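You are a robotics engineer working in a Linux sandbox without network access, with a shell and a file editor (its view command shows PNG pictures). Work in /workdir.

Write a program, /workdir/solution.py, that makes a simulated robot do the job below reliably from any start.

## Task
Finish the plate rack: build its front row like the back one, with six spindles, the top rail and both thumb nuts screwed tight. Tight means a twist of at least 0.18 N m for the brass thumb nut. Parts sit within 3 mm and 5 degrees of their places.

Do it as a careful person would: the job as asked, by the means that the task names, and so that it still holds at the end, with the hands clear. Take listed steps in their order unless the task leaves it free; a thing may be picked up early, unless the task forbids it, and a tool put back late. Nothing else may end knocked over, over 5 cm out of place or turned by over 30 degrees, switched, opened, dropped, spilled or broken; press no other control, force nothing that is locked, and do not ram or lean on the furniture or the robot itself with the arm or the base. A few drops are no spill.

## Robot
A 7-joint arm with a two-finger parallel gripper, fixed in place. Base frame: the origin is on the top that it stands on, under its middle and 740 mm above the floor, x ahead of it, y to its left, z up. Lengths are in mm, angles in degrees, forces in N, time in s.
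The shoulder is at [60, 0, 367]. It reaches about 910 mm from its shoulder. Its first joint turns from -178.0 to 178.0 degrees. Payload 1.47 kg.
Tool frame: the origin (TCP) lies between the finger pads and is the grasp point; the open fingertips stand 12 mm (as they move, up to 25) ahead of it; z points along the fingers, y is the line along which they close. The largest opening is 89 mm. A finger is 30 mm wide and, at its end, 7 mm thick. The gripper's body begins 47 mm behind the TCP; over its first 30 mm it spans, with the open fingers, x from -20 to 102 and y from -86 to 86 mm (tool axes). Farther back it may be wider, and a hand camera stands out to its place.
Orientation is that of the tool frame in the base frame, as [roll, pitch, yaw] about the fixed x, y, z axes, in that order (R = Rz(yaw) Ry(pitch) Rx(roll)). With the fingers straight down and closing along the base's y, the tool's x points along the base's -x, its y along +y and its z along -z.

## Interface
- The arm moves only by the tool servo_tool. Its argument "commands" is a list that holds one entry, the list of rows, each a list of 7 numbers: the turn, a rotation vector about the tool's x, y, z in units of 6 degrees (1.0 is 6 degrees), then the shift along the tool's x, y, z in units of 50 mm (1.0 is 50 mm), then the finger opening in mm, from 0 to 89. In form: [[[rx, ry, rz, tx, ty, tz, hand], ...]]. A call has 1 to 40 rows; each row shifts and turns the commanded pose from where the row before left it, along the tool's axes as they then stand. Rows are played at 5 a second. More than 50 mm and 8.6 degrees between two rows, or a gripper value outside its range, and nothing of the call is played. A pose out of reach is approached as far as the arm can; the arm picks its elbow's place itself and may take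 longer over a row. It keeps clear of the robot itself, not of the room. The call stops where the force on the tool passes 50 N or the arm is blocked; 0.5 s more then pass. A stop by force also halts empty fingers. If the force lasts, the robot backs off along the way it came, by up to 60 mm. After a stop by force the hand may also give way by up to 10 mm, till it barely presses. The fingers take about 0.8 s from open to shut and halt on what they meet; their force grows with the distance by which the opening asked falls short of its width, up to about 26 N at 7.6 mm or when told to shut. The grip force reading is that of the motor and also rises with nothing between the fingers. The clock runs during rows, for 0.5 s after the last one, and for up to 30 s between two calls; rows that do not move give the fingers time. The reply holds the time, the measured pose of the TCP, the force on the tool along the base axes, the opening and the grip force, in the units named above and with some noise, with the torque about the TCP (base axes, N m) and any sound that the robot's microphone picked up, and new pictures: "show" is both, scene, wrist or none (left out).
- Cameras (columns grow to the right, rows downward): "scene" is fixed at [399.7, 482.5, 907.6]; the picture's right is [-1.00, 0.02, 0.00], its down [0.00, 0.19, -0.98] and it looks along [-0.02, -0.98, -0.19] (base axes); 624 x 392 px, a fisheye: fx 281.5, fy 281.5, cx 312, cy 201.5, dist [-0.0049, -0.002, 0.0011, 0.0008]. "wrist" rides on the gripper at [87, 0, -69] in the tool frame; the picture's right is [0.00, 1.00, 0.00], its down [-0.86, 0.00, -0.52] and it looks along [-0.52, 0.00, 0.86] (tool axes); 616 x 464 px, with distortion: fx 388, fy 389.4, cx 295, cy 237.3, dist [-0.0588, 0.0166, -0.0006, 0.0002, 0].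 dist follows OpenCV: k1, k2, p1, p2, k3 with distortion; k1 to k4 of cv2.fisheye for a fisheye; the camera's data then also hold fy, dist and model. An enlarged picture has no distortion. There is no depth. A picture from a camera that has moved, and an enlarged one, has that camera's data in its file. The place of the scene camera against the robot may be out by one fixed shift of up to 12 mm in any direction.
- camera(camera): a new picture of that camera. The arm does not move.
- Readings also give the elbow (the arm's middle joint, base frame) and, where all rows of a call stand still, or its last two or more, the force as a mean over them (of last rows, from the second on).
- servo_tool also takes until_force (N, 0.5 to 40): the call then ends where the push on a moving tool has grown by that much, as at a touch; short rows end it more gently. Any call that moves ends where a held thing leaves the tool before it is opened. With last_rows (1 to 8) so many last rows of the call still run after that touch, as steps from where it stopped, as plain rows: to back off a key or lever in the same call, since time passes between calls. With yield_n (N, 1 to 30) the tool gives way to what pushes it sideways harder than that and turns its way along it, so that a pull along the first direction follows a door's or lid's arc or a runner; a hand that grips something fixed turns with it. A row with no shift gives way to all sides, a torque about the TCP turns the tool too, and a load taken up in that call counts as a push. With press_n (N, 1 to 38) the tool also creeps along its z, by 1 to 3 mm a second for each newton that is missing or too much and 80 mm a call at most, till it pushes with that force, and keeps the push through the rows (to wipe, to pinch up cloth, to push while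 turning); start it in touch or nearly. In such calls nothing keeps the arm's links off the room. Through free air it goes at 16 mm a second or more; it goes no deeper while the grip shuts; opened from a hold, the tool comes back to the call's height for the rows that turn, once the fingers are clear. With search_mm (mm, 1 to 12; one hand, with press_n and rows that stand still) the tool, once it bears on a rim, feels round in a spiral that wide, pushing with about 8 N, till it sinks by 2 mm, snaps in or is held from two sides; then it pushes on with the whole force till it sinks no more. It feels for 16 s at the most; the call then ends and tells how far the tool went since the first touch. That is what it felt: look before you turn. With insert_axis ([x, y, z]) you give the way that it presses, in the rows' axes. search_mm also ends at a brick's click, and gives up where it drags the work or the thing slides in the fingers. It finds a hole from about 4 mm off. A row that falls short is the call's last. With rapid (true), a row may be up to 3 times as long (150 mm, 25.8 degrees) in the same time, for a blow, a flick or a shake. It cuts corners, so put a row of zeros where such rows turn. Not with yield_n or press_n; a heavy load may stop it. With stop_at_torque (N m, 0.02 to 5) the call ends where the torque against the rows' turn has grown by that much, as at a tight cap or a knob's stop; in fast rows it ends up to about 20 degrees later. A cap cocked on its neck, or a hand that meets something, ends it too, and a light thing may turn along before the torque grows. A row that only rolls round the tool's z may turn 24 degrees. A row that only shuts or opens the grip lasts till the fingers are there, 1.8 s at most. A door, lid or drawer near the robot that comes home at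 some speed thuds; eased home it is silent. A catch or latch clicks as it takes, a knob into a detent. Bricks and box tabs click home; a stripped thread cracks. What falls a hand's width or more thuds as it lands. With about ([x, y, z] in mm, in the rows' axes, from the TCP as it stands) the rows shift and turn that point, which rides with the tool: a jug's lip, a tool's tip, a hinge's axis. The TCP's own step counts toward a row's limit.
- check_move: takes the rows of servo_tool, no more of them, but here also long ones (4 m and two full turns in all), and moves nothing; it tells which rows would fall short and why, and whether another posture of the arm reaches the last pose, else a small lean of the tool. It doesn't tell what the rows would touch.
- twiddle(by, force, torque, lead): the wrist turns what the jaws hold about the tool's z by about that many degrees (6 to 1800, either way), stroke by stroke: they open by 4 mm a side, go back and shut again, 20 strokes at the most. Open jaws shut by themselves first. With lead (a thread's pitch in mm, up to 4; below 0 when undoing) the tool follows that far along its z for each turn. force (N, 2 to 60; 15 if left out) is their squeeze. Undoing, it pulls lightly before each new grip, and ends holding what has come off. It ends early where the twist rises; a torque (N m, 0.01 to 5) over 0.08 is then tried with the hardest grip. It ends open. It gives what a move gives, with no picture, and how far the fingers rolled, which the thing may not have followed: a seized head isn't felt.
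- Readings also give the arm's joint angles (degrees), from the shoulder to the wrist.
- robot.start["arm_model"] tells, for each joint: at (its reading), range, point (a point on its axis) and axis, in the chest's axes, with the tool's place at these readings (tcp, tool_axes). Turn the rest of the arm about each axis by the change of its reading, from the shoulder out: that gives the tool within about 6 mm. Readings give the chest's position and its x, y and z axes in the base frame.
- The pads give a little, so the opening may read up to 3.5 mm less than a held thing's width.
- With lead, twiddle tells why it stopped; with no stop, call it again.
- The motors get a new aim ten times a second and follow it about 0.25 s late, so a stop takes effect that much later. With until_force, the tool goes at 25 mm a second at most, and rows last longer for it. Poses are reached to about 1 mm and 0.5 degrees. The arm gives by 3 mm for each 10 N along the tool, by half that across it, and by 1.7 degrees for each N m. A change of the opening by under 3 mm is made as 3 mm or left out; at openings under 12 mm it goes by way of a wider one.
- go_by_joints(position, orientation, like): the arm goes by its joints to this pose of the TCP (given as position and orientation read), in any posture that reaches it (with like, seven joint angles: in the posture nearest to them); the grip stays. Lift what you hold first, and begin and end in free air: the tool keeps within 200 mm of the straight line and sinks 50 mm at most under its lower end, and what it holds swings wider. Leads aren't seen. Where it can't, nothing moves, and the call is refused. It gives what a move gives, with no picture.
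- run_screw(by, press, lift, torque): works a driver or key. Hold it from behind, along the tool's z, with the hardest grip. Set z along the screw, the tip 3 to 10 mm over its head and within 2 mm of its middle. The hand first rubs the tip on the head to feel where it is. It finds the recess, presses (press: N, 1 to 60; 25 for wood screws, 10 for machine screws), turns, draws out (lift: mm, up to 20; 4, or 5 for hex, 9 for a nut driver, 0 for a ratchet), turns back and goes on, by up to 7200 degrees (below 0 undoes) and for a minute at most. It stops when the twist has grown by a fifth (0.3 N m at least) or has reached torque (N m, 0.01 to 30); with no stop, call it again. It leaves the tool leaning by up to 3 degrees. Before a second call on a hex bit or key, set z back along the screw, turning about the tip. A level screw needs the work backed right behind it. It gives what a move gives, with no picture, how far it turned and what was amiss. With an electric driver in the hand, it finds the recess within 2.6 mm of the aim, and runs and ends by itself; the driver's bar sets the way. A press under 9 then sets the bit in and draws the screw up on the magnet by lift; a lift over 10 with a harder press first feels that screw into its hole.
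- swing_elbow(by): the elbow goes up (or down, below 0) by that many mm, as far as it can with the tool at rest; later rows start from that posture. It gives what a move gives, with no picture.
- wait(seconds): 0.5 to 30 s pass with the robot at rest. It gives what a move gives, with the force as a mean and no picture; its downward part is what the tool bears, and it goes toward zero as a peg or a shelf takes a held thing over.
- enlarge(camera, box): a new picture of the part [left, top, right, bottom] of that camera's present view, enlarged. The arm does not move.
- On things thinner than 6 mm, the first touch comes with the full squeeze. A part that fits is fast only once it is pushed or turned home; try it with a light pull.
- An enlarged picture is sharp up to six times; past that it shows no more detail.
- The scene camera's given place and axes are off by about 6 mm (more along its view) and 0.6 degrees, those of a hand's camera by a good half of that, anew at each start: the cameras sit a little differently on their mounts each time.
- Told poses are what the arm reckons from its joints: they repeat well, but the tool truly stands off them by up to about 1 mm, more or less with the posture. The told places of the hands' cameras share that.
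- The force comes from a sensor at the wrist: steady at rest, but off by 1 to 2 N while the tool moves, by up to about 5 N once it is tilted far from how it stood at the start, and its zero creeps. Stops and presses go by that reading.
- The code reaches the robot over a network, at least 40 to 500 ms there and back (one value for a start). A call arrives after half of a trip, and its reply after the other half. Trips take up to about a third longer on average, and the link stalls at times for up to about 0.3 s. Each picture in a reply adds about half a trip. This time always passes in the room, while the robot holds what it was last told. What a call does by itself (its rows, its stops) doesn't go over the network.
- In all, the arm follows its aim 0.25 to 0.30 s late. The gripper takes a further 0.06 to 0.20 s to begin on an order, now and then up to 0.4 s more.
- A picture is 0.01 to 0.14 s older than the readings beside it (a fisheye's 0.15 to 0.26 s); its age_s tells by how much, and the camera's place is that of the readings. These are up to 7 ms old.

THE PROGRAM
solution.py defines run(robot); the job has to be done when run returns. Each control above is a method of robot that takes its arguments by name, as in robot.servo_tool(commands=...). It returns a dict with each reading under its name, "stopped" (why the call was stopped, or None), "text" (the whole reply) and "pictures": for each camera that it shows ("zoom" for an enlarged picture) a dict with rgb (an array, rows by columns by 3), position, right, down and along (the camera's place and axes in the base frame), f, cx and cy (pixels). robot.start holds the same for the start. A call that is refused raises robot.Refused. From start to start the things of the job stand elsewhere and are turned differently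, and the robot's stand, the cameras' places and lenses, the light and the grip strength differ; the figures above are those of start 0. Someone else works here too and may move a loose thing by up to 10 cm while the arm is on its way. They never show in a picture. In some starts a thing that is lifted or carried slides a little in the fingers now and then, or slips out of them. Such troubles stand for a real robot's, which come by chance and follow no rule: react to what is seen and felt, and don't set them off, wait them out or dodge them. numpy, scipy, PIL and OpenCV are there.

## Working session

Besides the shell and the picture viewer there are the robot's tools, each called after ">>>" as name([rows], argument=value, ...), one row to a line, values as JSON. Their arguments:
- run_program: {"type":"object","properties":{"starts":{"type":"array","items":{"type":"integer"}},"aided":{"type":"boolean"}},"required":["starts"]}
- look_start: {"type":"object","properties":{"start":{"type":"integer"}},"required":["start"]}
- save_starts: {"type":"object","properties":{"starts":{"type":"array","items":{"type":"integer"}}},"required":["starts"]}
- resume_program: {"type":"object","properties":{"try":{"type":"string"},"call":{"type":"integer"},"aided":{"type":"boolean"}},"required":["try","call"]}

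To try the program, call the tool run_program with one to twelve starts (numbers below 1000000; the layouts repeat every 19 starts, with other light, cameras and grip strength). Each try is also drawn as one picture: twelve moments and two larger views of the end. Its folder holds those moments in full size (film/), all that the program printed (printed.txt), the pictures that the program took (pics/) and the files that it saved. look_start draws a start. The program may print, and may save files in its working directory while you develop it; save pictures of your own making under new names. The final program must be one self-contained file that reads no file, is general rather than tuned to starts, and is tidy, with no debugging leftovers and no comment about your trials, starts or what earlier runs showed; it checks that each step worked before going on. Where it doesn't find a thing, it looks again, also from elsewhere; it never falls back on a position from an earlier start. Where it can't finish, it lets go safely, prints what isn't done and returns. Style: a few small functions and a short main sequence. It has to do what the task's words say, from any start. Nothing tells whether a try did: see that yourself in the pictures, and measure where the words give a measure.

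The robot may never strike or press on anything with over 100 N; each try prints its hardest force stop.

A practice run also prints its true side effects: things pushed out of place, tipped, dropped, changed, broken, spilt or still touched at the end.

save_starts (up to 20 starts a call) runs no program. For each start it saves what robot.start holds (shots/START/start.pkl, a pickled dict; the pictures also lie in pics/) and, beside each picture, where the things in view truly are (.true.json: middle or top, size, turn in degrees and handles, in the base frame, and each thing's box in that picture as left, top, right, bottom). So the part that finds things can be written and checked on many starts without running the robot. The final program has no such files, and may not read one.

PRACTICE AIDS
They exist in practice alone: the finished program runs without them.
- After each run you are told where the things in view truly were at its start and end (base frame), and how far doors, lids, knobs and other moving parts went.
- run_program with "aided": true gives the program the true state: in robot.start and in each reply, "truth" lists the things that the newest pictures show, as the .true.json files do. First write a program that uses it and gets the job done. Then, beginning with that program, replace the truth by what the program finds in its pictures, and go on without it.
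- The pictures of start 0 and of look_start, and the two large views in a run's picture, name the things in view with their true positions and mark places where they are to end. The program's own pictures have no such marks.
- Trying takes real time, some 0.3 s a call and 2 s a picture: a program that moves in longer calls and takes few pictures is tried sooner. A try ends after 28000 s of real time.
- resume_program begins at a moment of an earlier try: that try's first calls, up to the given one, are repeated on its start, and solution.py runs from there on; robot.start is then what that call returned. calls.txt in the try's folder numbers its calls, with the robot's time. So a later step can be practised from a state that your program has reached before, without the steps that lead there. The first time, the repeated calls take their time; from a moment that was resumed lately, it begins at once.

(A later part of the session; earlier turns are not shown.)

```bash
cd /workdir; cat src/e_plan.py
```

```text
# ---------------------------------------------------------------- what is in the way

def box(frame, size):
    """The middle and the half size of a box that stands on a frame."""
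    return frame @ pose(UP * size[2] / 2), np.array(size) / 2


class Kit:
    """What is known of the kit. Fitted parts are in the rack's frame, all else in the base frame.

    loose parts are ready to be taken, fallen ones are not, and suspect is where one may have gone.
    blocked are the grasps that did not work, and surveyed is where the rack stood when the board was measured."""

    def __init__(self, rack):
        self.rack = self.board = self.surveyed = self.suspect = rack
        self.holders, self.loose, self.fallen, self.blocked = [], [], [], []
        self.retries, self.wound = 0, 0.0
        self.fitted = [(Spindle, pose((x, BACK, HOLE_FLOOR))) for x in ROW]
        self.fitted += [(Rail, pose((0, BACK, RAIL_TOP - RAIL_HEIGHT)))]
        self.fitted += [(Nut, pose((x, BACK, RAIL_TOP))) for x in (-POST, POST)]

    def parts(self, kind):
        return [T for k, T in self.loose if k is kind]

    def known(self, kind):
        return self.parts(kind) + [self.rack @ T for k, T in self.fitted if k is kind]

    def lacks(self, kind):
        return len(self.known(kind)) < 2 * kind.count

    def forget(self, part):
        self.loose = [(kind, T) for kind, T in self.loose if T is not part]

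    def boxes(self):
        rack = [((0, 0, 0), (340, 170, BASE_TOP))]
        rack += [((x, y, 0), size) for x in (-POST, POST) for y in (FRONT, BACK)
                 for size in ((22, 22, RAIL_TOP - RAIL_HEIGHT), (6, 6, STUD_TIP))]
        board = [((0, 0, TABLE - 99), (3000, 3000, 99)), ((0, -35, TABLE), (600, 320, -TABLE))]
        board += [((x, -35, 0), (8, 320, 12)) for x in (-297, 297)]
        board += [((x, -155, 0), (10, 48, RAIL_REST)) for x in (-84, 84)]
        return ([box(self.rack @ pose(place), size) for place, size in rack]
                + [box(self.board @ pose(place), size) for place, size in board]
                + [box(self.rack @ T, kind.size) for kind, T in self.fitted]
                + [box(T, kind.size) for kind, T in self.loose + self.fallen + [(Holder, T) for T in self.holders]])


def hand_balls(opening):
    """The hand as balls: x, y, z, radius, and the room that each should have."""
    profile = ((12.5, 3.5, 21.7, 3.5), (12.5, 3.5, 14, 3.5), (7, 11, 10.5, 3), (9.5, 6.5, 2, 6.5),
               (9.5, 6.5, -10, 6.5), (9, 9, -22, 7), (6, 17, -35, 10))
    fingers = [(share * x, side * (opening / 2 + y), z, r, 3)
               for x, y, z, r in profile for side in (-1, 1) for share in (-1, -0.3, 0.3, 1)]
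    body = ([(0, side * (opening / 2 + y), z, 14) for side in (-1, 1) for y in (12, 37) for z in (-50, -68, -85)]
            + [(0, y, z, 32) for y in (-22, 22) for z in (-77, -100, -130)]
            + [(x, 0, z, 21) for x in (50, 87) for z in (-78, -92)]
            + [(-42, 0, z, 18) for z in (-95, -120)] + [(0, 0, z, 48) for z in (-170, -210, -247)])
    return np.array(fingers + [(*ball, 20) for ball in body])


def crowding(centres, radii, room, boxes):
    """A cost for each set of balls: 0 with room to spare, 10 where one touches a box."""
    worst = 0.0
    for middle, half in boxes:
        outside = np.maximum(abs((centres - middle[:3, 3]) @ middle[:3, :3]) - half, 0)
        gaps = np.sqrt(dot(outside, outside))[..., 0] - radii
        worst = np.maximum(worst, np.max(1 - gaps / room, -1))
    return 10 * worst ** 4


def is_inside(point, margin, boxes):
    return bool(crowding(point[None], 0, margin, boxes) > 0)


# ---------------------------------------------------------------- choosing poses

def posture(tools):
    """The wrist, the elbow and the last three joint angles at tool poses, with the elbow up."""
    fingers = tools[..., :3, 2]
    hub = tools[..., :3, 3] - HAND_LENGTH * fingers
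    forearm = ahead = unit((tools[..., :3, 3] - SHOULDER) * (1, 1, 0))
    for _ in range(4):
        wrist = hub - WRIST_OFFSET * unit(forearm - fingers * dot(forearm, fingers))
        reach = wrist - SHOULDER
        out, span = unit(reach * (1, 1, 0)) * np.sign(dot(reach, ahead)), np.sqrt(dot(reach, reach))
        corner = np.arccos(np.clip((FOREARM ** 2 + span ** 2 - UPPER_ARM ** 2) / (2 * FOREARM * span), -1, 1))
        slope = np.arctan2(reach[..., 2:], dot(reach, out)) - corner
        direct, forearm = (out * np.cos(a) + UP * np.sin(a) for a in (slope, slope - np.radians(FOREARM_KINK)))
    hinge = unit(np.cross(forearm, fingers))
    angles = (angle_about(forearm, np.cross(UP, out), hinge), angle_about(hinge, forearm, fingers),
              angle_about(fingers, hinge, -tools[..., :3, 1]))
    return wrist, wrist - FOREARM * direct, angles


def stretch(tools):
    """The wrist's distance from the shoulder, and how much of that is towards the TCP."""
    reach = posture(tools)[0] - SHOULDER
    return np.linalg.norm(reach, axis=-1), dot(reach, unit((tools[..., :3, 3] - SHOULDER) * (1, 1, 0)))[..., 0]


def within_reach(tool):
    """The pose, shifted towards the robot or away from it as far as the arm's reach asks."""
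    for _ in range(5):
        span, ahead = stretch(tool)
        shift = max(np.clip(span, 200, FULL_SPAN) - span, 40 - ahead)
        tool = pose(shift * unit((tool[:3, 3] - SHOULDER) * (1, 1, 0))) @ tool
    return tool


def strain(tools):
    """A cost that grows near the limits of the arm."""
    (span, ahead), (roll, bend, twist) = stretch(tools), posture(tools)[2]
    limits = [(span - 605) / 25, (230 - span) / 45, (50 - ahead) / 25, (35 - bend) / 18, (bend - 145) / 18,
              (abs(roll) - 110) / 30, (abs(twist) - 110) / 30]
    return np.sum(np.maximum(limits, 0) ** 4, 0) + 0.2 * (twist / 100) ** 2


def awkwardness(tools, kit, opening):
    """The strain, and a cost for an arm that comes near the kit or low down beside the board."""
    wrist, elbow, _ = posture(tools)
    balls = np.vstack([hand_balls(opening), [(0, 0, 0, 50, 20)] * 8])
    centres = in_world(tools, balls[:, :3])
    centres[..., -8:, :] = np.linspace(wrist, elbow, 8, axis=-2)
    local = apply(inverse(kit.board), centres)
    beyond = np.linalg.norm(np.maximum(abs(local[..., :2] - (0, -35)) - (300, 160), 0), axis=-1) + balls[:, 3] / 2
    exposed = np.max(np.minimum(beyond, 200 - local[..., 2] + balls[:, 3]), -1)
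    plinth = crowding(centres, balls[:, 3], 25, [box(pose(PLINTH[0]), PLINTH[1])]) / 2
    repeats = sum(np.max(abs(centres - apply(T, balls[:, :3]))[..., :-8, :], (-1, -2)) < 30 for T in kit.blocked)
    return (strain(tools) + crowding(centres, *balls[:, 3:].T, kit.boxes()) + plinth + 12 * repeats
            + (np.maximum(exposed, 0) / 90) ** 4)


def viewpoint(arm, target, away, twist=0.0, slant=0.0):
    """An easy tool pose from which the camera looks down at a point, about slant off the vertical."""
    options = []
    for extra in range(-32, 33, 8):
        tool = pointing_down((0, 0, 0), bearing(target) - twist, CAMERA_TILT + slant + extra)
        camera = tool @ arm.mount
        wanted = pose(target - away * camera[:3, 2] - camera[:3, 3]) @ tool
        tool = within_reach(wanted)
        options.append((strain(tool) + (extra / 24) ** 2 + (distance(tool, wanted) / 60) ** 2, tool))
    return min(options, key=lambda option: option[0])[1]


def turned(T, turns):
    return np.array([T @ upright((0, 0, 0), turn) for turn in turns])


def grasps_on(kind, part):
    return turned(part, kind.symmetry)[:, None] @ kind.grips


def overhead(kit, tool):
    """A pose behind the tool, high enough to pass over the kit."""
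    return within_reach(backed(tool, min(tool[2, 3] - kit.rack[2, 3] - CLEAR, 0) / tool[2, 2]))


def column(kit, tool, extra=0.0):
    """Poses above a tool pose, up to where the hand, and what hangs below it, clears the kit.

    They lead straight up or, if the hand would catch on that way, back along it."""
    top, balls = kit.rack[2, 3] + CLEAR + 60 * (1 + tool[2, 2]) + extra, hand_balls(33)
    for slant in (tool[:3, 2] * (1, 1, 0) / min(tool[2, 2], -0.7) * share for share in (0, 1)):
        way = [within_reach(pose(UP * height + slant * max(height - 25, 0)) @ tool)
               for height in np.linspace(0, max(top - tool[2, 3], 0), 9)[1:]]
        if crowding(in_world(np.array(way), balls[:, :3]), *balls[:, 3:].T, kit.boxes()).max() < 9:
            break
    return way[1::2]


def hand_crowding(arm, kit, goals):
    """The crowding of the hand at each step of the way through these poses."""
    balls = hand_balls(arm.opening)
    return crowding(in_world(np.array(arm.path(goals, 10)), balls[:, :3]), *balls[:, 3:].T, kit.boxes())


def passable(arm, kit, goals, margin=0):
    """Whether the hand clears the kit on its way through these poses, and the robot's body by a margin."""
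    inwards = unit((PLINTH[0] - goals[-1][:3, 3]) * (1, 1, 0))
    return (hand_crowding(arm, kit, goals).max() < 9
            and all(arm.can_reach([pose(shift * inwards) @ T for T in goals]) for shift in {0, margin}))


def way_up(arm, kit):
    """Poses that take the hand clear of the kit: straight up, or else back along itself."""
    ways = [column(kit, arm.aim)]
    if arm.aim[2, 2] < -0.5:
        ways += [[T, overhead(kit, T)] for T in (raised(arm.aim, height) for height in (60, 25, 0))]
    return min(ways, key=lambda way: max(hand_crowding(arm, kit, way).sum(), 5) + 20 * (not arm.can_reach(way)))


def choose_grasp(arm, kit, kind, part, goal):
    """The reachable grasp with the most room and a clear sight of the part that suits its goal, or None."""
    arm.grip(kind.opening)
    grips, grasps = np.array(kind.grips), grasps_on(kind, part)
    hovers = raised(grasps, kind.hover)
    later = awkwardness(raised(turned(goal, kind.put_turns)[:, None] @ grips, 20), kit, kind.opening).min(0)
    sight = np.linspace((hovers @ arm.mount)[..., :3, 3], apply(part, UP * kind.size[2]), 16, axis=-2)
    skew = 3 * (1 + grips[:, 2, 2]) + 8 * abs(grips[:, 2, 1]) + (grips[:, 0, 3] / 40) ** 2
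    tips = grips[:, 2, 3] + FINGERTIP * grips[:, 2, 2]
    shallow = (tips - tips.min()) / 12 * (kind is Rail)
    cost = (awkwardness(grasps, kit, kind.opening) + awkwardness(hovers, kit, kind.opening) + later + skew
            + crowding(sight[..., :-2, :], 0, 10, kit.boxes()) / 3 + shallow).ravel()
    best = np.argsort(cost)[:min(120, np.sum(cost < 25))]
    for _, k, margin in sorted((cost[k] - 1.5 * margin, k, margin) for k in best for margin in (4, 0)):
        grasp, hover = grasps.reshape(-1, 4, 4)[k], hovers.reshape(-1, 4, 4)[k]
        if passable(arm, kit, [overhead(kit, hover), hover, grasp], margin):
            log('option', kind.name, np.sum(cost < cost[k]), round(cost[k], 2), 'margin', margin, 'r', radius(grasp[:3, 3]).round(), 'lean', np.degrees(np.arcsin(grasp[2, 0])).round(), 'roll', np.degrees(np.arcsin(grasp[2, 1])).round(), 'at', apply(inverse(part), apply(grasp, UP * FINGERTIP)).round(), 'span', stretch(grasp)[0].round(), np.round(posture(grasp)[2]))
            return grasp
    return None


def stand_off(kit, kind, goal):
    """Where a held part waits while it is measured: above its goal, or aside towards the rack's middle."""
    return goal @ pose(np.multiply(kind.stand_off, (1, np.sign(goal[:3, 1] @ kit.rack[:3, 1]), 1)))


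def choose_put(arm, kit, goal):
    """The held part's goal, turned so that the hand has the most room there."""
    kind, goals = arm.load, turned(goal, arm.load.put_turns)
    tools = arm.bringing(np.array([[T, stand_off(kit, kind, T)] for T in goals]))
    swing = abs(posture(tools[:, 0])[2][2] - arm.reading["joint angles"][6])
    return goals[np.argmin(awkwardness(tools, kit, kind.size[1]).sum(1) + swing / 500)]


def spindle_route(arm, kit, end):
    """Tool poses that carry an upright spindle to a pose: round the posts if the way is free, else over them."""
    start, held = arm.aim, arm.held
    x0, x1 = ((inverse(kit.rack) @ T @ held)[0, 3] for T in (start, end))
    balls = np.array([(*apply(held, UP * z), 6, 8) for z in np.linspace(6, SPINDLE_LENGTH - 6, 14)])

    def passing(x, y):
        return pose((apply(kit.rack, (x, y, 0)) - (end @ held)[:3, 3]) * (1, 1, 0)) @ end

    for lane in (0, FRONT - 48):
        goals = [passing(np.clip(x0, -195, 195), lane), passing(x1, lane), end]
        tools = np.array(arm.path(goals, 8))
        if max(crowding(in_world(tools, balls[:, :3]), 6, 8, kit.boxes()) + awkwardness(tools, kit, 12)) < 6:
            return goals
    rise = [kit.rack[2, 3] + RAIL_TOP + NUT_HEIGHT + 14 - (T @ held)[2, 3] for T in (start, end)]
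    log('HIGH ROUTE')
    return [raised(start, rise[0]), within_reach(raised(end, rise[1])), raised(end, rise[1] / 2), end]


def pinches(kind, part):
    """Ways to pinch a fallen part: its frames, the tool's poses, and how slight each hold is."""
    middle, ways = middle_of(kind, part), []
    for end in (1, -1) if kind is Spindle else (1,):
        base = middle if kind is Rail else along(middle[:3, 3], end * middle[:3, 2])
        frames = turned(base @ pose(-UP * kind.size[2] / 2), kind.symmetry)
        frames = frames[abs(frames[:, 2, 1]) < 0.55]
        for frame, (waist, cost), lean, skew in product(frames, kind.waists, range(-60, 61, 15), kind.rolls):
            roll = elevation(frame[:3, 1]) + skew
            tool = pointing_down(apply(frame, waist), heading(frame[:3, 1]) - 90, lean, roll)
            ways += [(frame, tool @ pose((side, 0, depth - FINGERTIP)),
                      (6 / depth) ** 2 + (side / 14) ** 2 + (roll / 25) ** 2 + abs(skew) / 10 + cost)
                     for side in (-10, 0, 10) for depth in (3, 4.5, 6, 8, 11, 15)]
    return [np.array(values) for values in zip(*ways)]


def nut_rests(kit, part):
    """Where a fallen nut may be set down: the place of its knurl, its tilt there, and a cost.

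    It is righted by stages: onto its edge over the hole of a holder, then aslant or upright on the mat.
    One that lies in a tight place may first have to go onto a holder much as it lies."""
    tilt_now, tops = 90 - elevation(part[:3, 2]), [raised(T, HOLDER_TOP) for T in kit.holders]
    on_edge = [(raised(T, 12), tilt, (tilt - 90) / 8) for T in tops for tilt in (90, 100, 110)]
    if tilt_now > 115:
        stages = on_edge
        detours = [(raised(T, NUT_HEIGHT - KNURL + (180 - tilt) / 5), tilt, (180 - tilt) / 8 + room_at(kit, T, 45))
                   for T in tops for tilt in (180, 165)]
    else:
        mat = [kit.board @ pose((x, -150, 0)) for x in (-250, -200, -140, 140, 200, 250)]
        stages = [(raised(T, KNURL + min(tilt / 10, 2.5)), tilt, tilt / 7 + room_at(kit, T, 12))
                  for T in mat if all(distance(T, other) > 40 for other in kit.parts(Nut))
                  for tilt in (0, 15, 27, 50, 60) if tilt <= max(tilt_now - 20, 15)]
        detours = on_edge
    if any(distance(raised(T, NUT_HEIGHT), part) < 20 for T in tops):
        return stages
    return stages + [(T, tilt, cost + 14) for T, tilt, cost in detours]


def room_at(kit, place, lean):
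    """How awkward it is at best to pinch a nut at a place with the hand leaning that much."""
    tools = turned(raised(place, 20), Nut.symmetry)[:, None] @ [pinch(0, 2, side * lean) for side in (-1, 1)]
    return awkwardness(tools, kit, Nut.opening).min()


def resting_places(kit, kind, part):
    """Poses in which to set a fallen part down, and a cost for each.

    A spindle goes into a free holder and the rail on its supports."""
    if kind is Spindle:
        options = [(T, np.eye(4), 0.0) for T in kit.holders if all(distance(T, S) > 20 for S in kit.parts(Spindle))]
    elif kind is Rail:
        options = [(kit.board @ pose((0, -155, RAIL_REST + abs(tilt) / 4)), pose(turn=(tilt, 0, 0)), abs(tilt) / 8)
                   for tilt in (0, 15, -15)]
    else:
        options = [(T, pose(turn=(0, side * tilt, 0)) @ pose(-UP * KNURL), cost)
                   for T, tilt, cost in nut_rests(kit, part) for side in ((1, -1) if tilt % 180 else (1,))]
    return (np.concatenate([turned(T, kind.symmetry) @ tilted for T, tilted, _ in options]),
            np.repeat([cost for *_, cost in options], len(kind.symmetry)))


def transfer(kit, kind, start, end):
    """Tool poses that take a held part up from one pose, turn it in free air and bring it down over another."""
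    if kind is Rail:
        return [raised(start, 30), raised(end, 30)]
    return column(kit, start, 0.8 * kind.size[2]) + column(kit, end, 0.8 * kind.size[2])[::-1]


def comes_through(kit, kind, held, goals):
    """Whether a part that is held so, once off its supports, passes these tool poses without catching on the kit."""
    tools = np.array([T for a, b in zip(goals, goals[1:]) for T in route(a, b, 6)][3:])
    core = np.outer(np.linspace(-0.5, 0.5, 40), np.subtract(kind.size, min(kind.size)))
    return crowding(in_world(middle_of(kind, tools @ held), core), 4, 1, kit.boxes()).max() < 9


def choose_regrasp(arm, kit, kind, part):
    """For a fallen part: its frame, a grasp on it, and a more upright pose in which that grasp can leave it."""
    (frames, grasps, slight), (rests, rest_costs) = pinches(kind, part), resting_places(kit, kind, part)
    costs = slight + awkwardness(grasps, kit, arm.opening)
    limit = np.clip(costs.min() + 5, 14, 22)
    easy, options = np.flatnonzero(costs < limit), []
    for k in easy:
        puts = rests @ inverse(between_pads(inverse(grasps[k]) @ frames[k], kind))
        able = np.flatnonzero((puts[:, 2, 2] < 0.05) & (strain(puts) < 10))
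        stride = len(able) * len(easy) // 50000 + 1
        able = able[k % stride::stride]
        efforts = zip(costs[k] + awkwardness(puts[able], kit, arm.opening), able)
        options += sorted((effort + rest_costs[j], k, j) for effort, j in efforts if effort < limit + 5)[:3]
    log('regrasp options', len(easy), len(options))
    for _, k, j in sorted(options)[:200]:
        rest = rests[j]
        put = rest @ inverse(between_pads(inverse(grasps[k]) @ frames[k], kind))
        way = [grasps[k], *transfer(kit, kind, grasps[k], put)]
        down = [*column(kit, grasps[k])[::-1], grasps[k]]
        if (comes_through(kit, kind, inverse(put) @ rest, way)
                and passable(arm, kit, [*down, *way[1:], put]) and passable(arm, kit, down, 2)):
            log('regrasp', round(_, 1), round(costs[k], 1), round(slight[k], 1), 'leans', [round(float(np.degrees(np.arctan2(T[2, 0], -T[2, 2])))) for T in (grasps[k], put)], 'tip at', apply(inverse(frames[k]), apply(grasps[k], UP * FINGERTIP)), 'rest', apply(inverse(kit.rack), rest[:3, 3]), round(90 - elevation(rest[:3, 2])), np.round(posture(put)[2]))
            return frames[k], grasps[k], rest
    raise Trouble(f"the fallen {kind.name} is out of reach")
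```

```bash
cd /workdir; cat src/f_steps.py src/g_handling.py
```

```text
# ---------------------------------------------------------------- looking round

def look_from(arm, tool):
    arm.move(tool)
    arm.level_elbow()
    return arm.look()


def survey(arm, centre, away=380):
    """Three views of the surroundings of a point."""
    around = upright(centre, bearing(centre))
    return [look_from(arm, viewpoint(arm, apply(around, (x, y, 0)), away)) for x, y in ((-70, 0), (40, -85), (40, 85))]


def scan_for_rack(arm):
    arm.move(within_reach(raised(arm.aim, max(0, 500 - arm.aim[2, 3]))))
    start = np.clip(bearing(arm.aim[:3, 3]), -40, 40)
    for angle in start + np.array([0, -45, 45, -90, 90, 120, -120, 20, -20]):
        target = polar(480, angle, 60)
        for _ in range(3):
            rack, score = spot_rack(look_from(arm, viewpoint(arm, target, 560)))
            if score >= 10:
                return rack
            if score < 5 or not 200 < radius(rack[:3, 3]) < 800:
                break
            target = np.append(rack[:2, 3], 60)
    raise Trouble("the rack was not found")


def locate_rack(arm):
    """Finds the rack, and calibrates the camera on it from five sides and from over both its ends.

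    The marks are first told apart in each view by itself, and then by all views together."""
    for away in (340, 400, 290):
        rack = scan_for_rack(arm)
        views = [look_from(arm, viewpoint(arm, apply(rack, (0, -15, 100)), away, *side))
                 for side in ((-100, 0), (-90, -20), (0, 0), (90, -20), (100, 0))]
        sightings = [sighting(view, seen) for view in views for seen, score in [spot_rack(view)] if score >= 5]
        if sum(len(marks) >= 6 for _, marks, _ in sightings) < 3:
            continue
        correction, rack, _ = calibrate(sightings, arm.correction, rack, 30)
        views += survey(arm, apply(rack, (-170, -20, 60))) + survey(arm, apply(rack, (170, -20, 60)))
        for view in views:
            view.pose = view.told @ correction
        sightings = [sighting(view, rack) for view in views]
        correction, rack, misfit = calibrate(sightings, arm.correction, rack, 30)
        log('calib', [len(s[1]) for s in sightings], round(misfit, 2), correction[:3, 3], turn_of(correction))
        if misfit < 0.6 and sum(len(marks) >= 6 for _, marks, _ in sightings) >= 4:
            arm.correction = correction
            return Kit(rack)
    raise Trouble("the rack was not seen clearly")


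def recheck_rack(arm, kit):
    """Measures the rack's place again and, if it has been shifted, that of the board as well."""
    arm.opening = 89
    for twist in (0, -60, 60):
        view = look_from(arm, viewpoint(arm, apply(kit.rack, (0, 20, RAIL_TOP)), 300, twist))
        seen, score = spot_rack(view)
        for rack in [kit.rack] + ([seen] if score >= 5 else []):
            if rack[:3, 0] @ kit.rack[:3, 0] < 0:
                rack = rack @ upright((0, 2 * BACK, 0), 180)
            marks = sighting(view, raised(rack, kit.rack[2, 3] - rack[2, 3]))
            log('recheck marks', len(marks[1]))
            if len(marks[1]) >= 5:
                _, rack, misfit = calibrate([marks], arm.correction, kit.rack, 0.001)
                log('recheck', len(marks[1]), round(misfit, 2), (inverse(kit.rack) @ rack)[:3, 3], turn_of(inverse(kit.rack) @ rack))
                if misfit < 0.8:
                    kit.rack = rack
                    if any(distance(rack @ inverse(kit.surveyed) @ T, T) > 5 for T in kit.holders):
                        follow_board(arm, kit)
                    return
    raise Trouble("the rack was not found again")


def is_empty(views, mouth, size):
    """Whether any of the views shows a dark hole of radius size at a point."""
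    return any(find_disc(view, mouth, size, -1, 3) is not None for view in views)


def survey_end(arm, kit, side):
    """A frame beside one end of the rack, views of it, and the holders that they show."""
    middle = kit.rack @ pose((side * 220, -40, 0))
    views = survey(arm, apply(middle, UP * 60))
    found = [T for T in find_level(views, middle, Holder) if np.all(abs((inverse(middle) @ T)[:2, 3]) < (65, 150))]
    return middle, views, found[:3]


def take_stock(arm, kit):
    """Finds the holders, the spindles in them, the rail and the nuts."""
    holders, loose, all_views = [], [], []
    for side in (-1, 1):
        middle, views, found = survey_end(arm, kit, side)
        holders += found
        loose += [(Spindle, T.copy()) for T in found if not is_empty(views, apply(T, UP * HOLDER_TOP), 7)]
        loose += [(Nut, T) for T in find_level(views, middle, Nut)[:1]]
        all_views += views
    loose += [(Rail, T) for T in find_level(all_views, kit.rack @ pose((0, -100, RAIL_REST)), Rail)[:1]]
    log('stock', len(holders), [(k.name[:3], *apply(inverse(kit.rack), T[:3, 3]).round().tolist()) for k, T in loose])
    if len(holders) < 6:
        raise Trouble("the spindles' holders were not found")
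    left, right = np.reshape([T[:3, 3] for T in holders], (2, 3, 3)).mean(1)
    kit.board = upright((*(left + right)[:2] / 2, kit.rack[2, 3]), heading(right - left)) @ pose((0, 5, 0))
    kit.holders, kit.loose, kit.surveyed = holders, loose, kit.rack


def follow_board(arm, kit):
    """Tells by the holders how far the board has moved, and with it the loose parts."""
    carried, kit.surveyed = kit.rack @ inverse(kit.surveyed), kit.rack
    seen = [T for side in (-1, 1) for T in survey_end(arm, kit, side)[2]]
    pairs = [(a[:3, 3], b[:3, 3]) for a in kit.holders for b in seen if distance(carried @ a, b) < 30]
    if len(pairs) < 3:
        raise Trouble("the spindles' holders were not found")
    old, new = np.swapaxes(pairs, 0, 1)
    turn = np.angle(np.vdot((old - old.mean(0)) @ (1, 1j, 0), new @ (1, 1j, 0)), deg=True)
    moved = upright(new.mean(0), turn) @ pose(-old.mean(0))
    log('BOARD', len(pairs), (inverse(kit.board) @ moved @ kit.board)[:3, 3], round(turn, 2), np.abs(apply(moved, old) - new).max().round(1))
    kit.board, kit.holders = moved @ kit.board, [moved @ T for T in kit.holders]
    kit.loose = [(kind, moved @ T) for kind, T in kit.loose]
# ---------------------------------------------------------------- taking and placing

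SHIFTS, FINE_SHIFTS = ([pose(p) for p in grid(*[np.arange(-9, 9.1, step)] * 2).reshape(-1, 3)] for step in (1.5, 0.3))
PROBES = [(0, 0), (0, 0), (1.2, 0), (-1.2, 0), (0, 0), (0, 1), (0, -1), (2.4, 0), (-2.4, 0), (0, 0), (4, 0), (-4, 0)]


def rise(arm, kit):
    arm.move(*way_up(arm, kit))


def between_pads(held, kind):
    """The pose that a part takes as the pads centre it and square it up."""
    pinched = np.array([0, 0, kind.size[2] - 9])
    squared = pose(apply(held, pinched) * (1, 0, 1), np.degrees(np.cross(held[:3, 1], (0, np.sign(held[1, 1]), 0))))
    return squared @ pose(-held[:3, 3]) @ held @ pose(-pinched)


def close_on(arm, kit, kind, part, grasp, extra=0.0):
    """Comes straight down to a grasp, or up to extra beyond it until the fingertips touch, and grips."""
    arm.place(raised(grasp, min(kind.hover - 15, arm.aim[2, 3] - grasp[2, 3])))
    if arm.feel_down(arm.tool[2, 3] - grasp[2, 3] + extra, 5 if extra else 8, 2 if extra else 5):
        log('touched', arm.tool[2, 3] - grasp[2, 3])
        if arm.tool[2, 3] > grasp[2, 3] + 3:
            kit.blocked.append(grasp)
            raise Trouble(f"the hand did not get down to the {kind.name}")
        arm.move(raised(arm.aim, 0.5))
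    arm.grip(0)
    if abs(arm.reading["opening"] - kind.size[1]) > 3.5:
        raise Trouble(f"the fingers missed the {kind.name}")
    arm.load, arm.origin, arm.slid = kind, part, False
    arm.held = between_pads(inverse(arm.tool) @ part, kind)


def hover_over(arm, kit, kind, part, goal):
    """Brings the open hand over a part; returns the grasp that it then stands over."""
    grasp = choose_grasp(arm, kit, kind, part, goal)
    if grasp is None:
        raise Trouble(f"the {kind.name} is out of reach")
    arm.move(overhead(kit, raised(grasp, kind.hover)))
    arm.level_elbow()
    arm.move(raised(grasp, kind.hover))
    return grasp


def take(arm, kit, kind, part, goal):
    """Measures a loose part from close by and grips it."""
    kit.forget(part)
    kit.suspect = part
    grasp = hover_over(arm, kit, kind, part, goal)
    part = part @ upright((0, 0, 0), angle_about(part[:3, 2], part[:3, 1], -grasp[:3, 1]))
    shape = Spindle.above_base if kind is Spindle else kind.outline
    seen, support = refit([arm.look()], shape, part, part @ SHIFTS, (2, 2, 0.02, 0.2, 0.05, 1))
    log('hover', kind.name, round(support, 2), (inverse(part) @ seen)[:3, 3])
    if support < 0.35:
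        raise Trouble(f"the {kind.name} is not where it was")
    close_on(arm, kit, kind, seen, seen @ inverse(part) @ grasp)


def see_gap(arm):
    return arm.zoom(apply(arm.tool, (3, 0, 0)), 75)


def see_length(arm):
    return arm.zoom(apply(arm.tool, UP * 115), 180)


def watch_spindle(arm):
    """A view of the finger gap; the held spindle is measured anew if it seems to have slid."""
    gap, before = see_gap(arm), arm.part
    changed = np.corrcoef(top_pattern(gap, before), arm.pattern)[0, 1] < 0.55
    slid = follow_top(gap, before) if changed else before
    if slid is not before:
        views = [gap, see_length(arm)]
        fits = [fit_outline(views, Spindle.outline, T, IN_HAND, 1.2) for T in (before, slid)]
        fits += [follow_tip(views, slid)]
        best = np.argmax([share + bonus for (_, share), bonus in zip(fits, (0.07, 0.05, 0))])
        log('SLID', best, (inverse(before) @ slid)[:3, 3], np.round([f[1] * 100 for f in fits]), (inverse(before) @ fits[best][0])[:3, 3], truth_off(Spindle, fits[best][0]))
        if best:
            arm.held, arm.slid = inverse(arm.tool) @ fits[best][0], True
    arm.pattern = top_pattern(gap, arm.part)
    return gap


def feel_spindle(arm, kit):
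    """Touches the base with the held spindle to learn how far it stands out, and looks for both its ends."""
    surface = kit.rack[2, 3] + BASE_TOP
    if arm.feel_down(arm.tool[2, 3] - surface - SPINDLE_LENGTH + 26, 4, 1.3):
        log('felt', round(surface - arm.part[2, 3], 1))
        arm.held = inverse(arm.tool) @ raised(arm.part, surface - arm.part[2, 3])
    arm.lift(surface + 14)
    views, moves = [see_gap(arm), see_length(arm)], slides(np.arange(-16, 16, 0.4), [0], [0])
    guess = arm.part @ moves[np.argmax(top_support(views[0], arm.part, moves))]
    fits = [fit_outline(views, Spindle.outline, arm.part, IN_HAND, 1.2)]
    fits += [follow_tip(views, T) for T in (guess, arm.part)]
    seen = max(fits, key=lambda fit: fit[1])[0]
    log('felt spindle', np.round([f[1] * 100 for f in fits]), (inverse(arm.part) @ guess)[0, 3].round(1), (inverse(arm.part) @ seen)[:3, 3], truth_off(Spindle, seen))
    arm.held, arm.pattern, arm.slid = inverse(arm.tool) @ seen, top_pattern(views[0], seen), False


def measure_spindle(arm, kit, doubtful):
    """Measures the held spindle; by touch as well if it has slid, is in doubt or is not seen clearly."""
    gap = watch_spindle(arm)
    views = [gap, arm.zoom(arm.part[:3, 3], 70)]
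    seen, share = fit_outline(views, Spindle.outline, arm.part, IN_HAND, 2.0)
    log('held spindle', round(share, 2), end_support(views[1], seen[None], 0), (inverse(arm.part) @ seen)[:3, 3], truth_off(Spindle, seen))
    if doubtful or arm.slid or share < 0.5 or end_support(views[1], seen[None], 0) < 0.12:
        return feel_spindle(arm, kit)
    arm.held, arm.pattern = inverse(arm.tool) @ seen, top_pattern(gap, seen)


def measure_held(arm, kit, doubtful):
    """Measures the part in the fingers. Its height there is taken as about known unless it has slid."""
    kind, guess = arm.load, arm.part
    if kind is Spindle:
        return measure_spindle(arm, kit, doubtful)
    views = [arm.zoom(apply(guess, UP * 10), 75) if kind is Nut else arm.look()]
    seen, share = refit(views, kind.outline, guess, arm.tool @ kind.slides @ arm.held, IN_HAND)
    if distance(seen, guess) < 3:
        freedom = np.multiply(IN_HAND, (1, 1, 0.5 if kind is Nut else 0.02, 1, 1, 1))
        seen, share = fit_outline(views, kind.outline, guess, freedom)
    log('held', kind.name, round(share, 2), (inverse(guess) @ seen)[:3, 3], turn_of(inverse(guess) @ seen), truth_off(kind, seen))
    if share > 0.45:
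        arm.held = inverse(arm.tool) @ seen


def measure_socket(arm, goal):
    """The goal, moved to where the camera shows its hole or stud."""
    if arm.load is Rail:
        return goal
    view, shape, places = arm.zoom(apply(goal, UP * arm.load.sink), 50), arm.load.socket, goal @ FINE_SHIFTS
    support = edge_support(view, places, shape(apply(inverse(goal), view.eye)), 0.3)
    seen, share = fit_outline([view], shape, places[np.argmax(support)], (3, 3, 0.01, 0.01, 0.01, 0.01), 1.0)
    log('socket', round(share, 2), (inverse(goal) @ seen)[:3, 3])
    return seen if share > 0.5 else goal


def lower_into(arm, goal, sink, slack=3.5):
    """Lowers the held part straight onto its goal; tells whether it went all the way."""
    arm.place(arm.bringing(raised(goal, sink + 4)), arm.held[:3, 3])
    short = sink + 4
    for force in arm.load.pushes:
        met = arm.feel_down(short + 1 + force, force, 1.3)
        short = arm.part[2, 3] - goal[2, 3]
        log('lowered', arm.load.name, met, round(short, 1), arm.reading['ft_force'])
        if not slack - 0.5 < short < sink - force / 3:
            break
    return met and -3.5 < short < slack


def confirm(arm, kind, goal):
    """Backs off from a part that it has let go, and checks that it sits in its place."""
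    arm.move(*[within_reach(raised(arm.aim, share * kind.hover)) for share in (0.5, 1)])
    top = UP * kind.size[2]
    view = arm.look() if kind is Rail else arm.zoom(apply(goal, top), 60)
    seen, share = refit([view], kind.outline, goal, goal @ SHIFTS, (2, 2, 0.3, 0.2, 0.2, 1))
    log('confirm', kind.name, round(share, 2), apply(seen, top) - apply(goal, top), truth_off(kind, seen))
    if share < 0.35 or np.linalg.norm(apply(seen, top) - apply(goal, top)) > 3.5:
        raise Trouble(f"the {kind.name} does not sit in its place")
    return seen


def seat(arm, kit, goal):
    """Brings the held part into its place from a pose nearby, feeling round it if it meets a rim."""
    kind = arm.load
    for attempt, probe in enumerate(PROBES):
        before = arm.held
        measure_held(arm, kit, attempt % 3 == 1)
        if distance(before, arm.held) < 5:
            socket = measure_socket(arm, goal)
            if lower_into(arm, socket @ pose((*probe, 0)), kind.sink, kind.slack):
                arm.release()
                return confirm(arm, kind, socket)
        waiting = stand_off(kit, kind, goal)
        arm.lift(waiting[2, 3])
        arm.move(arm.bringing(waiting), step=12)
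    raise Trouble(f"the {kind.name} does not go into its place")


def carry_spindle(arm, kit, place):
    """Carries a spindle to its hole, watching it on the way; returns its goal there."""
    arm.pattern = top_pattern(see_gap(arm), arm.part)
    for _ in range(8):
        goal = choose_put(arm, kit, place)
        waiting = stand_off(kit, Spindle, goal)
        arm.lift(waiting[2, 3])
        way, held = arm.path(spindle_route(arm, kit, arm.bringing(waiting)), 12), arm.held
        while way:
            watch_spindle(arm)
            if distance(held, arm.held) > 5:
                break
            count = 1 + sum(distance(T @ held, arm.aim @ held) < 35 for T in way[:12])
            arm.move(*way[:count], step=15)
            way = way[count:]
        else:
            return goal
    raise Trouble("the spindle keeps sliding")
```

```bash
cd /workdir; cat src/h_recovery.py src/i_job.py; cat dev/final.py dev/build.sh dev/exp_drop.py dev/lg.sh
```

```text
# ---------------------------------------------------------------- getting a lost part back

def ring(arm, kit, point, size=None):
    """Views of a point from up to four sides: whole pictures, or enlarged ones that are size mm wide."""
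    arm.opening, views = 89, []
    for side in ((0, 15), (-90, -25), (0, -25), (90, -25)):
        tool = overhead(kit, viewpoint(arm, point, 340 if size else 400, *side))
        if arm.can_reach([tool]):
            arm.move(tool)
            arm.level_elbow()
            views.append(arm.zoom(point, size) if size else arm.look())
    return views


def search(arm, kit, kind):
    """Looks for a part that is not accounted for: where it was last, all over the kit, and wider on each retry."""
    passed, fits = [middle_of(kind, T) for T in kit.known(kind)], [(None, 0.0)]
    places = grid((-220, 220, 0), (-50, -230, 110)).reshape(-1, 3) * (1 + 0.15 * max(kit.retries - 1, 0))
    for place in [kit.suspect] + [kit.board @ pose(place) for place in places]:
        frame = upright((*place[:2, 3], kit.rack[2, 3]), 0)
        views = ring(arm, kit, apply(frame, UP * 40))
        guesses = spot_fallen(views, frame, kind, kit.boxes()) if len(views) > 1 else []
        if kind is Spindle and views:
            guesses[:0] = [middle_of(kind, T) for T in kit.holders if find_standing(views, T) is not None]
        log('search', kind.name, apply(inverse(kit.rack), frame[:3, 3]).round(), len(views), [apply(inverse(kit.rack), g[:3, 3]).round().tolist() for g in guesses[:4]])
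        for _ in range(2):
            guesses = [T for T in guesses if all(distance(T, other) > 20 for other in passed)]
            views = ring(arm, kit, guesses[0][:3, 3], max(kind.size) + 70) if guesses else []
            if len(views) > 1:
                part, score = fit_fallen(views, kind, guesses[0], kit.boxes())
                passed.append(guesses[0])
                fits += [(part, score)] * (not is_inside(middle_of(kind, part)[:3, 3], 2, kit.boxes()))
                if fits[-1][1] > 0.46:
                    return part
    part, score = max(fits, key=lambda fit: fit[1])
    if score < 0.41:
        raise Trouble(f"the {kind.name} was not found")
    return part


def set_down(arm, kit, rest):
    """Carries the held part over the kit to a resting place, feels it in and lets go."""
    kind, kit.suspect = arm.load, rest
    arm.move(*transfer(kit, kind, arm.aim, arm.bringing(rest)), step=20)
    seated = any(lower_into(arm, rest @ pose((*probe, 0)), HOLDER_TOP) for probe in PROBES[1:])
    arm.release()
    rise(arm, kit)
    if seated and elevation(rest[:3, 2]) > 89:
        kit.loose.append((kind, rest))


def set_right(arm, kit, kind, part):
    """Picks a fallen part up and sets it down more upright."""
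    arm.grip(kind.size[1] + {Rail: 4, Nut: 8, Spindle: 11}[kind])
    frame, grasp, rest = choose_regrasp(arm, kit, kind, part)
    arm.move(*column(kit, grasp)[::-1], raised(grasp, 25))
    close_on(arm, kit, kind, frame, grasp, 1.5)
    if arm.feel_down(-8, 6, 2):
        kit.blocked.append(grasp)
        arm.release()
        raise Trouble(f"the {kind.name} does not come free")
    set_down(arm, kit, rest)


def recover(arm, kit, kind, goal):
    """Finds a missing part and, if need be, regrasps it until it can be taken to its goal."""
    for _ in range(7):
        kit.fallen = [entry for entry in kit.fallen if entry[0] is not kind]
        part = kit.suspect = search(arm, kit, kind)
        stands = elevation(part[:3, 2]) > (55 if kind is Rail else 82)
        if stands and choose_grasp(arm, kit, kind, part, goal) is not None:
            return part
        try:
            set_right(arm, kit, kind, part)
        except Trouble:
            kit.fallen.append((kind, part))
            raise
        if not kit.lacks(kind):
            return kit.parts(kind)[-1]
    raise Trouble(f"the {kind.name} does not stay upright")


def let_go(arm, kit):
    """Frees the hand after a trouble: what it holds goes back to where it came from."""
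    if arm.opening == 0:
        kit.suspect = arm.tool
    try:
        if arm.load:
            set_down(arm, kit, arm.origin)
    except Trouble as trouble:
        print(f"While putting a part back, {trouble}.")
    if arm.opening == 0:
        arm.release()
    rise(arm, kit)


# ---------------------------------------------------------------- the job

def next_part(arm, kit, kind, goal, near):
    """The part to take next: a missing one if there is any, else the loose one nearest to a pose."""
    if kit.lacks(kind) and (kit.retries < 2 or not kit.parts(kind)):
        return recover(arm, kit, kind, goal)
    return min(kit.parts(kind), key=lambda T: distance(T, near))


def fit_spindle(arm, kit, x):
    """Sets a spindle into a hole, unless an earlier attempt has left one standing in it."""
    place = pose((x, FRONT, HOLE_FLOOR))
    goal, mouth = kit.rack @ place, apply(kit.rack, (x, FRONT, BASE_TOP - 0.5))
    views = ring(arm, kit, apply(goal, UP * 90), 240) if kit.retries else []
    filled = views and not is_empty(views, mouth, 6)
    if not filled or find_standing(views, goal) is None:
        log('HOLE', 'filled' if filled else 'free')
        near = kit.rack @ pose((np.sign(x) * 500, -10, 0))
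        part = recover(arm, kit, Spindle, goal) if filled else next_part(arm, kit, Spindle, goal, near)
        take(arm, kit, Spindle, part, goal)
        seat(arm, kit, carry_spindle(arm, kit, goal))
    kit.fitted.append((Spindle, place))


def right_spindles(arm, kit):
    """Checks that the new spindles stand upright enough for the rail, and rights one that does not."""
    recheck_rack(arm, kit)
    views = ring(arm, kit, apply(kit.rack, (0, FRONT, 100)))
    for goal in (kit.rack @ pose((x, FRONT, HOLE_FLOOR)) for x in ROW):
        spindle = find_standing(views, goal)
        if spindle is not None and elevation(spindle[:3, 2]) < 89.1:
            grasp = hover_over(arm, kit, Spindle, goal, goal)
            close_on(arm, kit, Spindle, spindle, spindle @ inverse(goal) @ grasp)
            arm.move(grasp)
            arm.release()
            raise Trouble("a spindle leaned in its hole")


def put_on_top(arm, kit, kind, place):
    """Takes the rail or a nut up and over the rack and seats it."""
    recheck_rack(arm, kit)
    goal = kit.rack @ place
    take(arm, kit, kind, next_part(arm, kit, kind, goal, goal), goal)
    goal = choose_put(arm, kit, goal)
    arm.lift(arm.part[2, 3] + kind.hover)
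    arm.move(overhead(kit, arm.aim), arm.bringing(stand_off(kit, kind, goal)), step=25)
    seen = seat(arm, kit, goal)
    kit.fitted.append((kind, pose(apply(inverse(kit.rack), seen[:3, 3]))))


def screw_down(arm, kit):
    """Screws the nut that was put on last down until it is tight, and then gives it a firm last twist."""
    nut, travel = kit.rack @ kit.fitted[-1][1], STUD_TIP - NUT_LEAD_IN - RAIL_TOP
    tools = turned(pointing_down(apply(nut, UP * (FINGERTIP + 4)), 0), Nut.symmetry)
    tool = tools[np.argmin(awkwardness(raised(tools, 4), kit, Nut.opening) + (posture(tools)[2][2] / 60) ** 2)]
    arm.opening = Nut.opening
    arm.move(raised(tool, 34))
    for _ in range(6):
        arm.place(raised(tool, -min(kit.wound, travel)))
        tight, rolled = arm.screw(1800, TIGHT_TORQUE)
        kit.wound += rolled / 360 * THREAD_PITCH
        if tight:
            break
    else:
        raise Trouble("the thumb nut does not get tight")
    if kit.wound < 0.8 * travel:
        raise Trouble("the thumb nut jams before it is down")
    arm.place(raised(tool, -travel))
    arm.screw(240, FINAL_TORQUE)
    kit.wound = 0.0


def persist(arm, kit, step, *details):
    """Does a step; after a trouble it frees the hand, finds the rack again and tries anew."""
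    for kit.retries in range(ATTEMPTS):
        try:
            if kit.retries:
                let_go(arm, kit)
                recheck_rack(arm, kit)
            return step(arm, kit, *details)
        except (Trouble, ValueError, arm.robot.Refused) as trouble:
            print(f"Trouble: {trouble}.")
            log('TROUBLE', trouble, apply(inverse(kit.rack), arm.tool[:3, 3]).round(), odd_things())
    let_go(arm, kit)
    raise Trouble(f"{ATTEMPTS} attempts failed")


def run(robot):
    steps = [("finding the parts", take_stock)]
    steps += [(f"spindle {k + 1}", fit_spindle, ROW[k]) for k in (2, 1, 0, 3, 4, 5)]
    steps += [("checking the spindles", right_spindles)]
    steps += [("the top rail", put_on_top, Rail, pose((0, FRONT, RAIL_TOP - RAIL_HEIGHT)))]
    for side, x in (("first", -POST), ("second", POST)):
        steps += [(f"putting on the {side} nut", put_on_top, Nut, pose((x, FRONT, STUD_TIP - NUT_LEAD_IN))),
                  (f"tightening the {side} nut", screw_down)]
    steps += [("the last look at the rack", recheck_rack)]
    arm = Arm(robot)
    try:
        kit = locate_rack(arm)
        while steps:
            persist(arm, kit, *steps[0][1:])
            persist(arm, kit, rise)
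            steps.pop(0)
        print("The front row is built and both thumb nuts are tight.")
    except (Trouble, ValueError, robot.Refused) as trouble:
        print(f"Stopped, because {trouble}. Not done: {', '.join(step[0] for step in steps)}.")
"""Builds the final file: the sources without their log lines."""
import glob, re, sys
text = '\n\n'.join(open(f).read().strip('\n') + '\n' for f in sorted(glob.glob('/workdir/src/*.py')))
lines = [l for l in text.split('\n') if not re.match(r'\s*log\(', l)]
out = sys.argv[1] if len(sys.argv) > 1 else '/workdir/solution.py'
open(out, 'w').write('\n'.join(lines))
compile('\n'.join(lines), out, 'exec')
print(len(lines), 'lines')
for k, l in enumerate(lines):
    if len(l) > 120: print(k + 1, len(l), l.strip()[:90])
#!/bin/sh
cd /workdir; cat src/*.py "$@" dev/dbg.py > solution.py; python -m py_compile solution.py && wc -l solution.py


class Arm(Arm):
    """practice only: lets parts fall at random moments of their carry"""
    def __init__(s, robot):
        super().__init__(robot)
        s.rng = np.random.default_rng(int(abs(robot.start['pictures']['wrist']['f'] * 1e4)) + SEED)
        s.takes, s.countdown, s.was = {}, None, None
        s.plan = {Spindle: set(s.rng.choice(6, N_SPINDLE, replace=False)), Rail: {0} if s.rng.uniform() < P_RAIL else set(), Nut: set(s.rng.choice(3, N_NUT, replace=False))}

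    def play(s, poses, **options):
        import sys
        f, who = sys._getframe(1), []
        while f: who.append(f.f_code.co_name); f = f.f_back
        if s.load and s.was is not s.origin and 'set_right' not in who:
            s.was = s.origin
            n = s.takes[s.load] = s.takes.get(s.load, -1) + 1
            s.countdown = s.rng.uniform(LOW, {Spindle: 330, Rail: 260, Nut: 330}[s.load]) if n in s.plan[s.load] else None
        if s.load and s.countdown is not None and not options and 'set_down' not in who:
            gone = np.cumsum([distance(a, b) for a, b in zip([s.aim, *poses], poses)])
            k = int(np.searchsorted(gone, s.countdown))
            s.countdown -= gone[-1]
            if k < len(poses):
                s.countdown = None
                if k: super().play(poses[:k])
                kind = s.load
                s.opening = kind.size[1] + 4
                rest = poses[k:k + 3] + [poses[min(k + 2, len(poses) - 1)]] * 3
                super().play(rest)
                log('DROP', kind.name, apply(inverse(STATE['kit'].rack), s.tool[:3, 3]).round())
                s.opening = 0
                return super().play([s.aim] * 2 + poses[k + 3:])
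        return super().play(poses, **options)


SEED, N_SPINDLE, P_RAIL, N_NUT, LOW = 0, 1, 0, 2, 130
#!/bin/sh
# usage: lg.sh run [pattern]
for d in /workdir/runs/$1*; do echo "== $d"; grep -E "${2:-SLID|EXC|Trouble|Error|!|HIGH|then|AFTER| at }" $d/log.txt | grep -v "twiddle" | cut -c1-${W:-200} | tail -${N:-14}; done
```

```bash
cd /workdir; cp -r src dev/src_v14a; ls -d runs/07[4-9]*; for d in runs/078_*; do echo $d $(ls $d | tr '\n' ' ') $(ls $d/pics 2>/dev/null | wc -l); done; cat dev/dbg.py; cat dev/resume.py; df -h /workdir | tail -1
```

```text
runs/074_start268
runs/075_start268
runs/076_start268
runs/077_start268
runs/078_start226
runs/078_start229
runs/078_start232
runs/078_start262
runs/078_start268
runs/078_start270
runs/078_start271
runs/078_start272
runs/078_start226 calls.pkl calls.txt film.png log.txt printed.txt solution.py 0
runs/078_start229 calls.pkl calls.txt film.png log.txt printed.txt solution.py 0
runs/078_start232 calls.pkl calls.txt film.png log.txt printed.txt solution.py 0
runs/078_start262 calls.pkl calls.txt film.png log.txt printed.txt solution.py 0
runs/078_start268 calls.pkl calls.txt film.png log.txt printed.txt solution.py 0
runs/078_start270 calls.pkl calls.txt film.png log.txt printed.txt solution.py 0
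runs/078_start271 calls.pkl calls.txt film.png log.txt printed.txt solution.py 0
runs/078_start272 calls.pkl calls.txt film.png log.txt printed.txt solution.py 0


# ================================================================ development wrapper
import pickle, traceback
np.set_printoptions(precision=1, suppress=True, linewidth=200)
LOG, CALLS, STATE = [], [], {'truth': [], 'n': 0, 't': 0}
NAMES = {'spindle': 'maple spindle', 'top rail': 'walnut top rail', 'thumb nut': 'brass thumb nut'}


def log(*a):
    LOG.append(f"[{STATE['n']} {STATE['t']:.0f}s] " + ' '.join(str(x) for x in a))


def truth_off(kind, T):
    c = apply(T, (0, 0, kind.size[2] / 2))
    ts = [t for t in STATE['truth'] if t['name'] == NAMES[kind.name]]
    if not ts: return ''
    t = min(ts, key=lambda t: np.linalg.norm(t['centre'] - c))
    return f"true-seen {t['centre'] - c} tilt {t['tilt']}"


def snapshot():
    def plain(v):
        if isinstance(v, type): return '@' + v.__name__
        if isinstance(v, (list, tuple)): return type(v)(plain(x) for x in v)
        if isinstance(v, dict): return {plain(a): plain(b) for a, b in v.items()}
        return v
    return plain(vars(STATE['kit'])) if 'kit' in STATE else None


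def restore(robot, blob):
    import base64
    def live(v):
        if isinstance(v, str) and v[:1] == '@': return globals()[v[1:]]
        if isinstance(v, (list, tuple)): return type(v)(live(x) for x in v)
        if isinstance(v, dict): return {live(a): live(b) for a, b in v.items()}
        return v
    state, correction, mount = pickle.loads(base64.b64decode(blob))
    arm = Arm(robot); arm.correction = correction; arm.mount = mount
    arm.opening = 0 if arm.reading['finger_force'] > 8 else arm.reading['opening']
    kit = Kit(state['rack']); vars(kit).update(live(state))
    return arm, kit


class Spy:
    def __init__(s, robot):
        s.robot, s.start, s.Refused = robot, robot.start, robot.Refused
        if 'wrist' not in s.start.get('pictures', {}):
            s.start = dict(robot.wait(seconds=0.5), pictures=robot.camera(camera='wrist')['pictures'])
        s.note('start', {}, s.start)

    def note(s, name, k, r):
        if r.get('truth'):
            STATE['truth'] = r['truth']
        STATE['t'] = r.get('time_s', STATE['t'])
        import sys
        f, who = sys._getframe(2), []
        while f and f.f_code.co_name != 'run':
            who.append(f.f_code.co_name); f = f.f_back
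        CALLS.append(dict(n=STATE['n'], name=name, who=who, args={a: b for a, b in k.items() if a != 'commands'},
                          r={a: b for a, b in r.items() if a != 'pictures'}, kit=snapshot(),
                          pics={c: {a: b for a, b in p.items() if a != 'rgb'} for c, p in r.get('pictures', {}).items()}))
        odd = {a: str(b)[:150] for a, b in r.items() if a == 'heard' or ('out of reach' in a and name != 'swing_elbow') or 'rolled' in a or 'went since' in a}
        if odd or (r.get('stopped') and ('until_force' not in k or 'left' in r['stopped'])) or name == 'twiddle':
            log('  !', name, who[:3], (r.get('stopped') or '')[:90], odd, r.get('position'), r.get('opening'), r.get('joint angles') if 'reach' in str(odd) else '')

    def __getattr__(s, name):
        def call(**k):
            r = getattr(s.robot, name)(**k)
            STATE['n'] += 1
            s.note(name, k, r)
            return r
        return call


_run, _Arm, _Kit = run, Arm, Kit


class Arm(_Arm):
    def __init__(s, robot):
        super().__init__(robot); STATE['arm'] = s


class Kit(_Kit):
    def __init__(s, rack):
        super().__init__(rack); STATE['kit'] = s


def odd_things():
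    R = inverse(STATE['kit'].rack)
    return [(t['name'].split()[-1], apply(R, t['centre']).round().tolist(), round(wrapped(t['yaw'] + heading(R[:3, 0]))), t['tilt']) for t in STATE['truth'] if t['name'] in NAMES.values()
            and (t['tilt'] > 2 or 'spindle' not in t['name'] or min(abs(abs(apply(R, t['centre'])[0]) - 240), abs(apply(R, t['centre'])[1] + 60)) > 8)]


def run(robot):
    spy = Spy(robot)
    try:
        _run(spy)
    except Exception as e:
        log('EXC', traceback.format_exc()[-500:])
        print(LOG[-1].strip().split('\n')[-1][:150])
    open('log.txt', 'w').write('\n'.join(LOG) + '\n')
    pickle.dump(dict(calls=CALLS, correction=STATE['arm'].correction, mount=STATE['arm'].mount, extra=STATE.get('extra')), open('calls.pkl', 'wb'))
    print('end', STATE['n'], STATE['t'])
"""usage: resume.py run call 'statements' -> builds a solution.py that goes on from that call"""
import sys,pickle,base64,subprocess,glob
run=glob.glob('/workdir/runs/'+sys.argv[1])[0]; D=pickle.load(open(run+'/calls.pkl','rb')); n=int(sys.argv[2])
c=[c for c in D['calls'] if c['n']==n][0]
blob=base64.b64encode(pickle.dumps((c.get('kit') or D['kit'],D['correction'],D['mount']))).decode()
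body=''.join('    '+l+'\n' for l in sys.argv[3].split('\n'))
open('/workdir/dev/_resume.py','w').write(f'\n\ndef run(robot):\n    arm, kit = restore(robot, "{blob}")\n{body}')
subprocess.run(['/workdir/dev/build.sh',*sys.argv[4:],'dev/_resume.py']); print(run,c['who'],c['name'])
/dev/vda        252G  2.4G   79G   3% /
```

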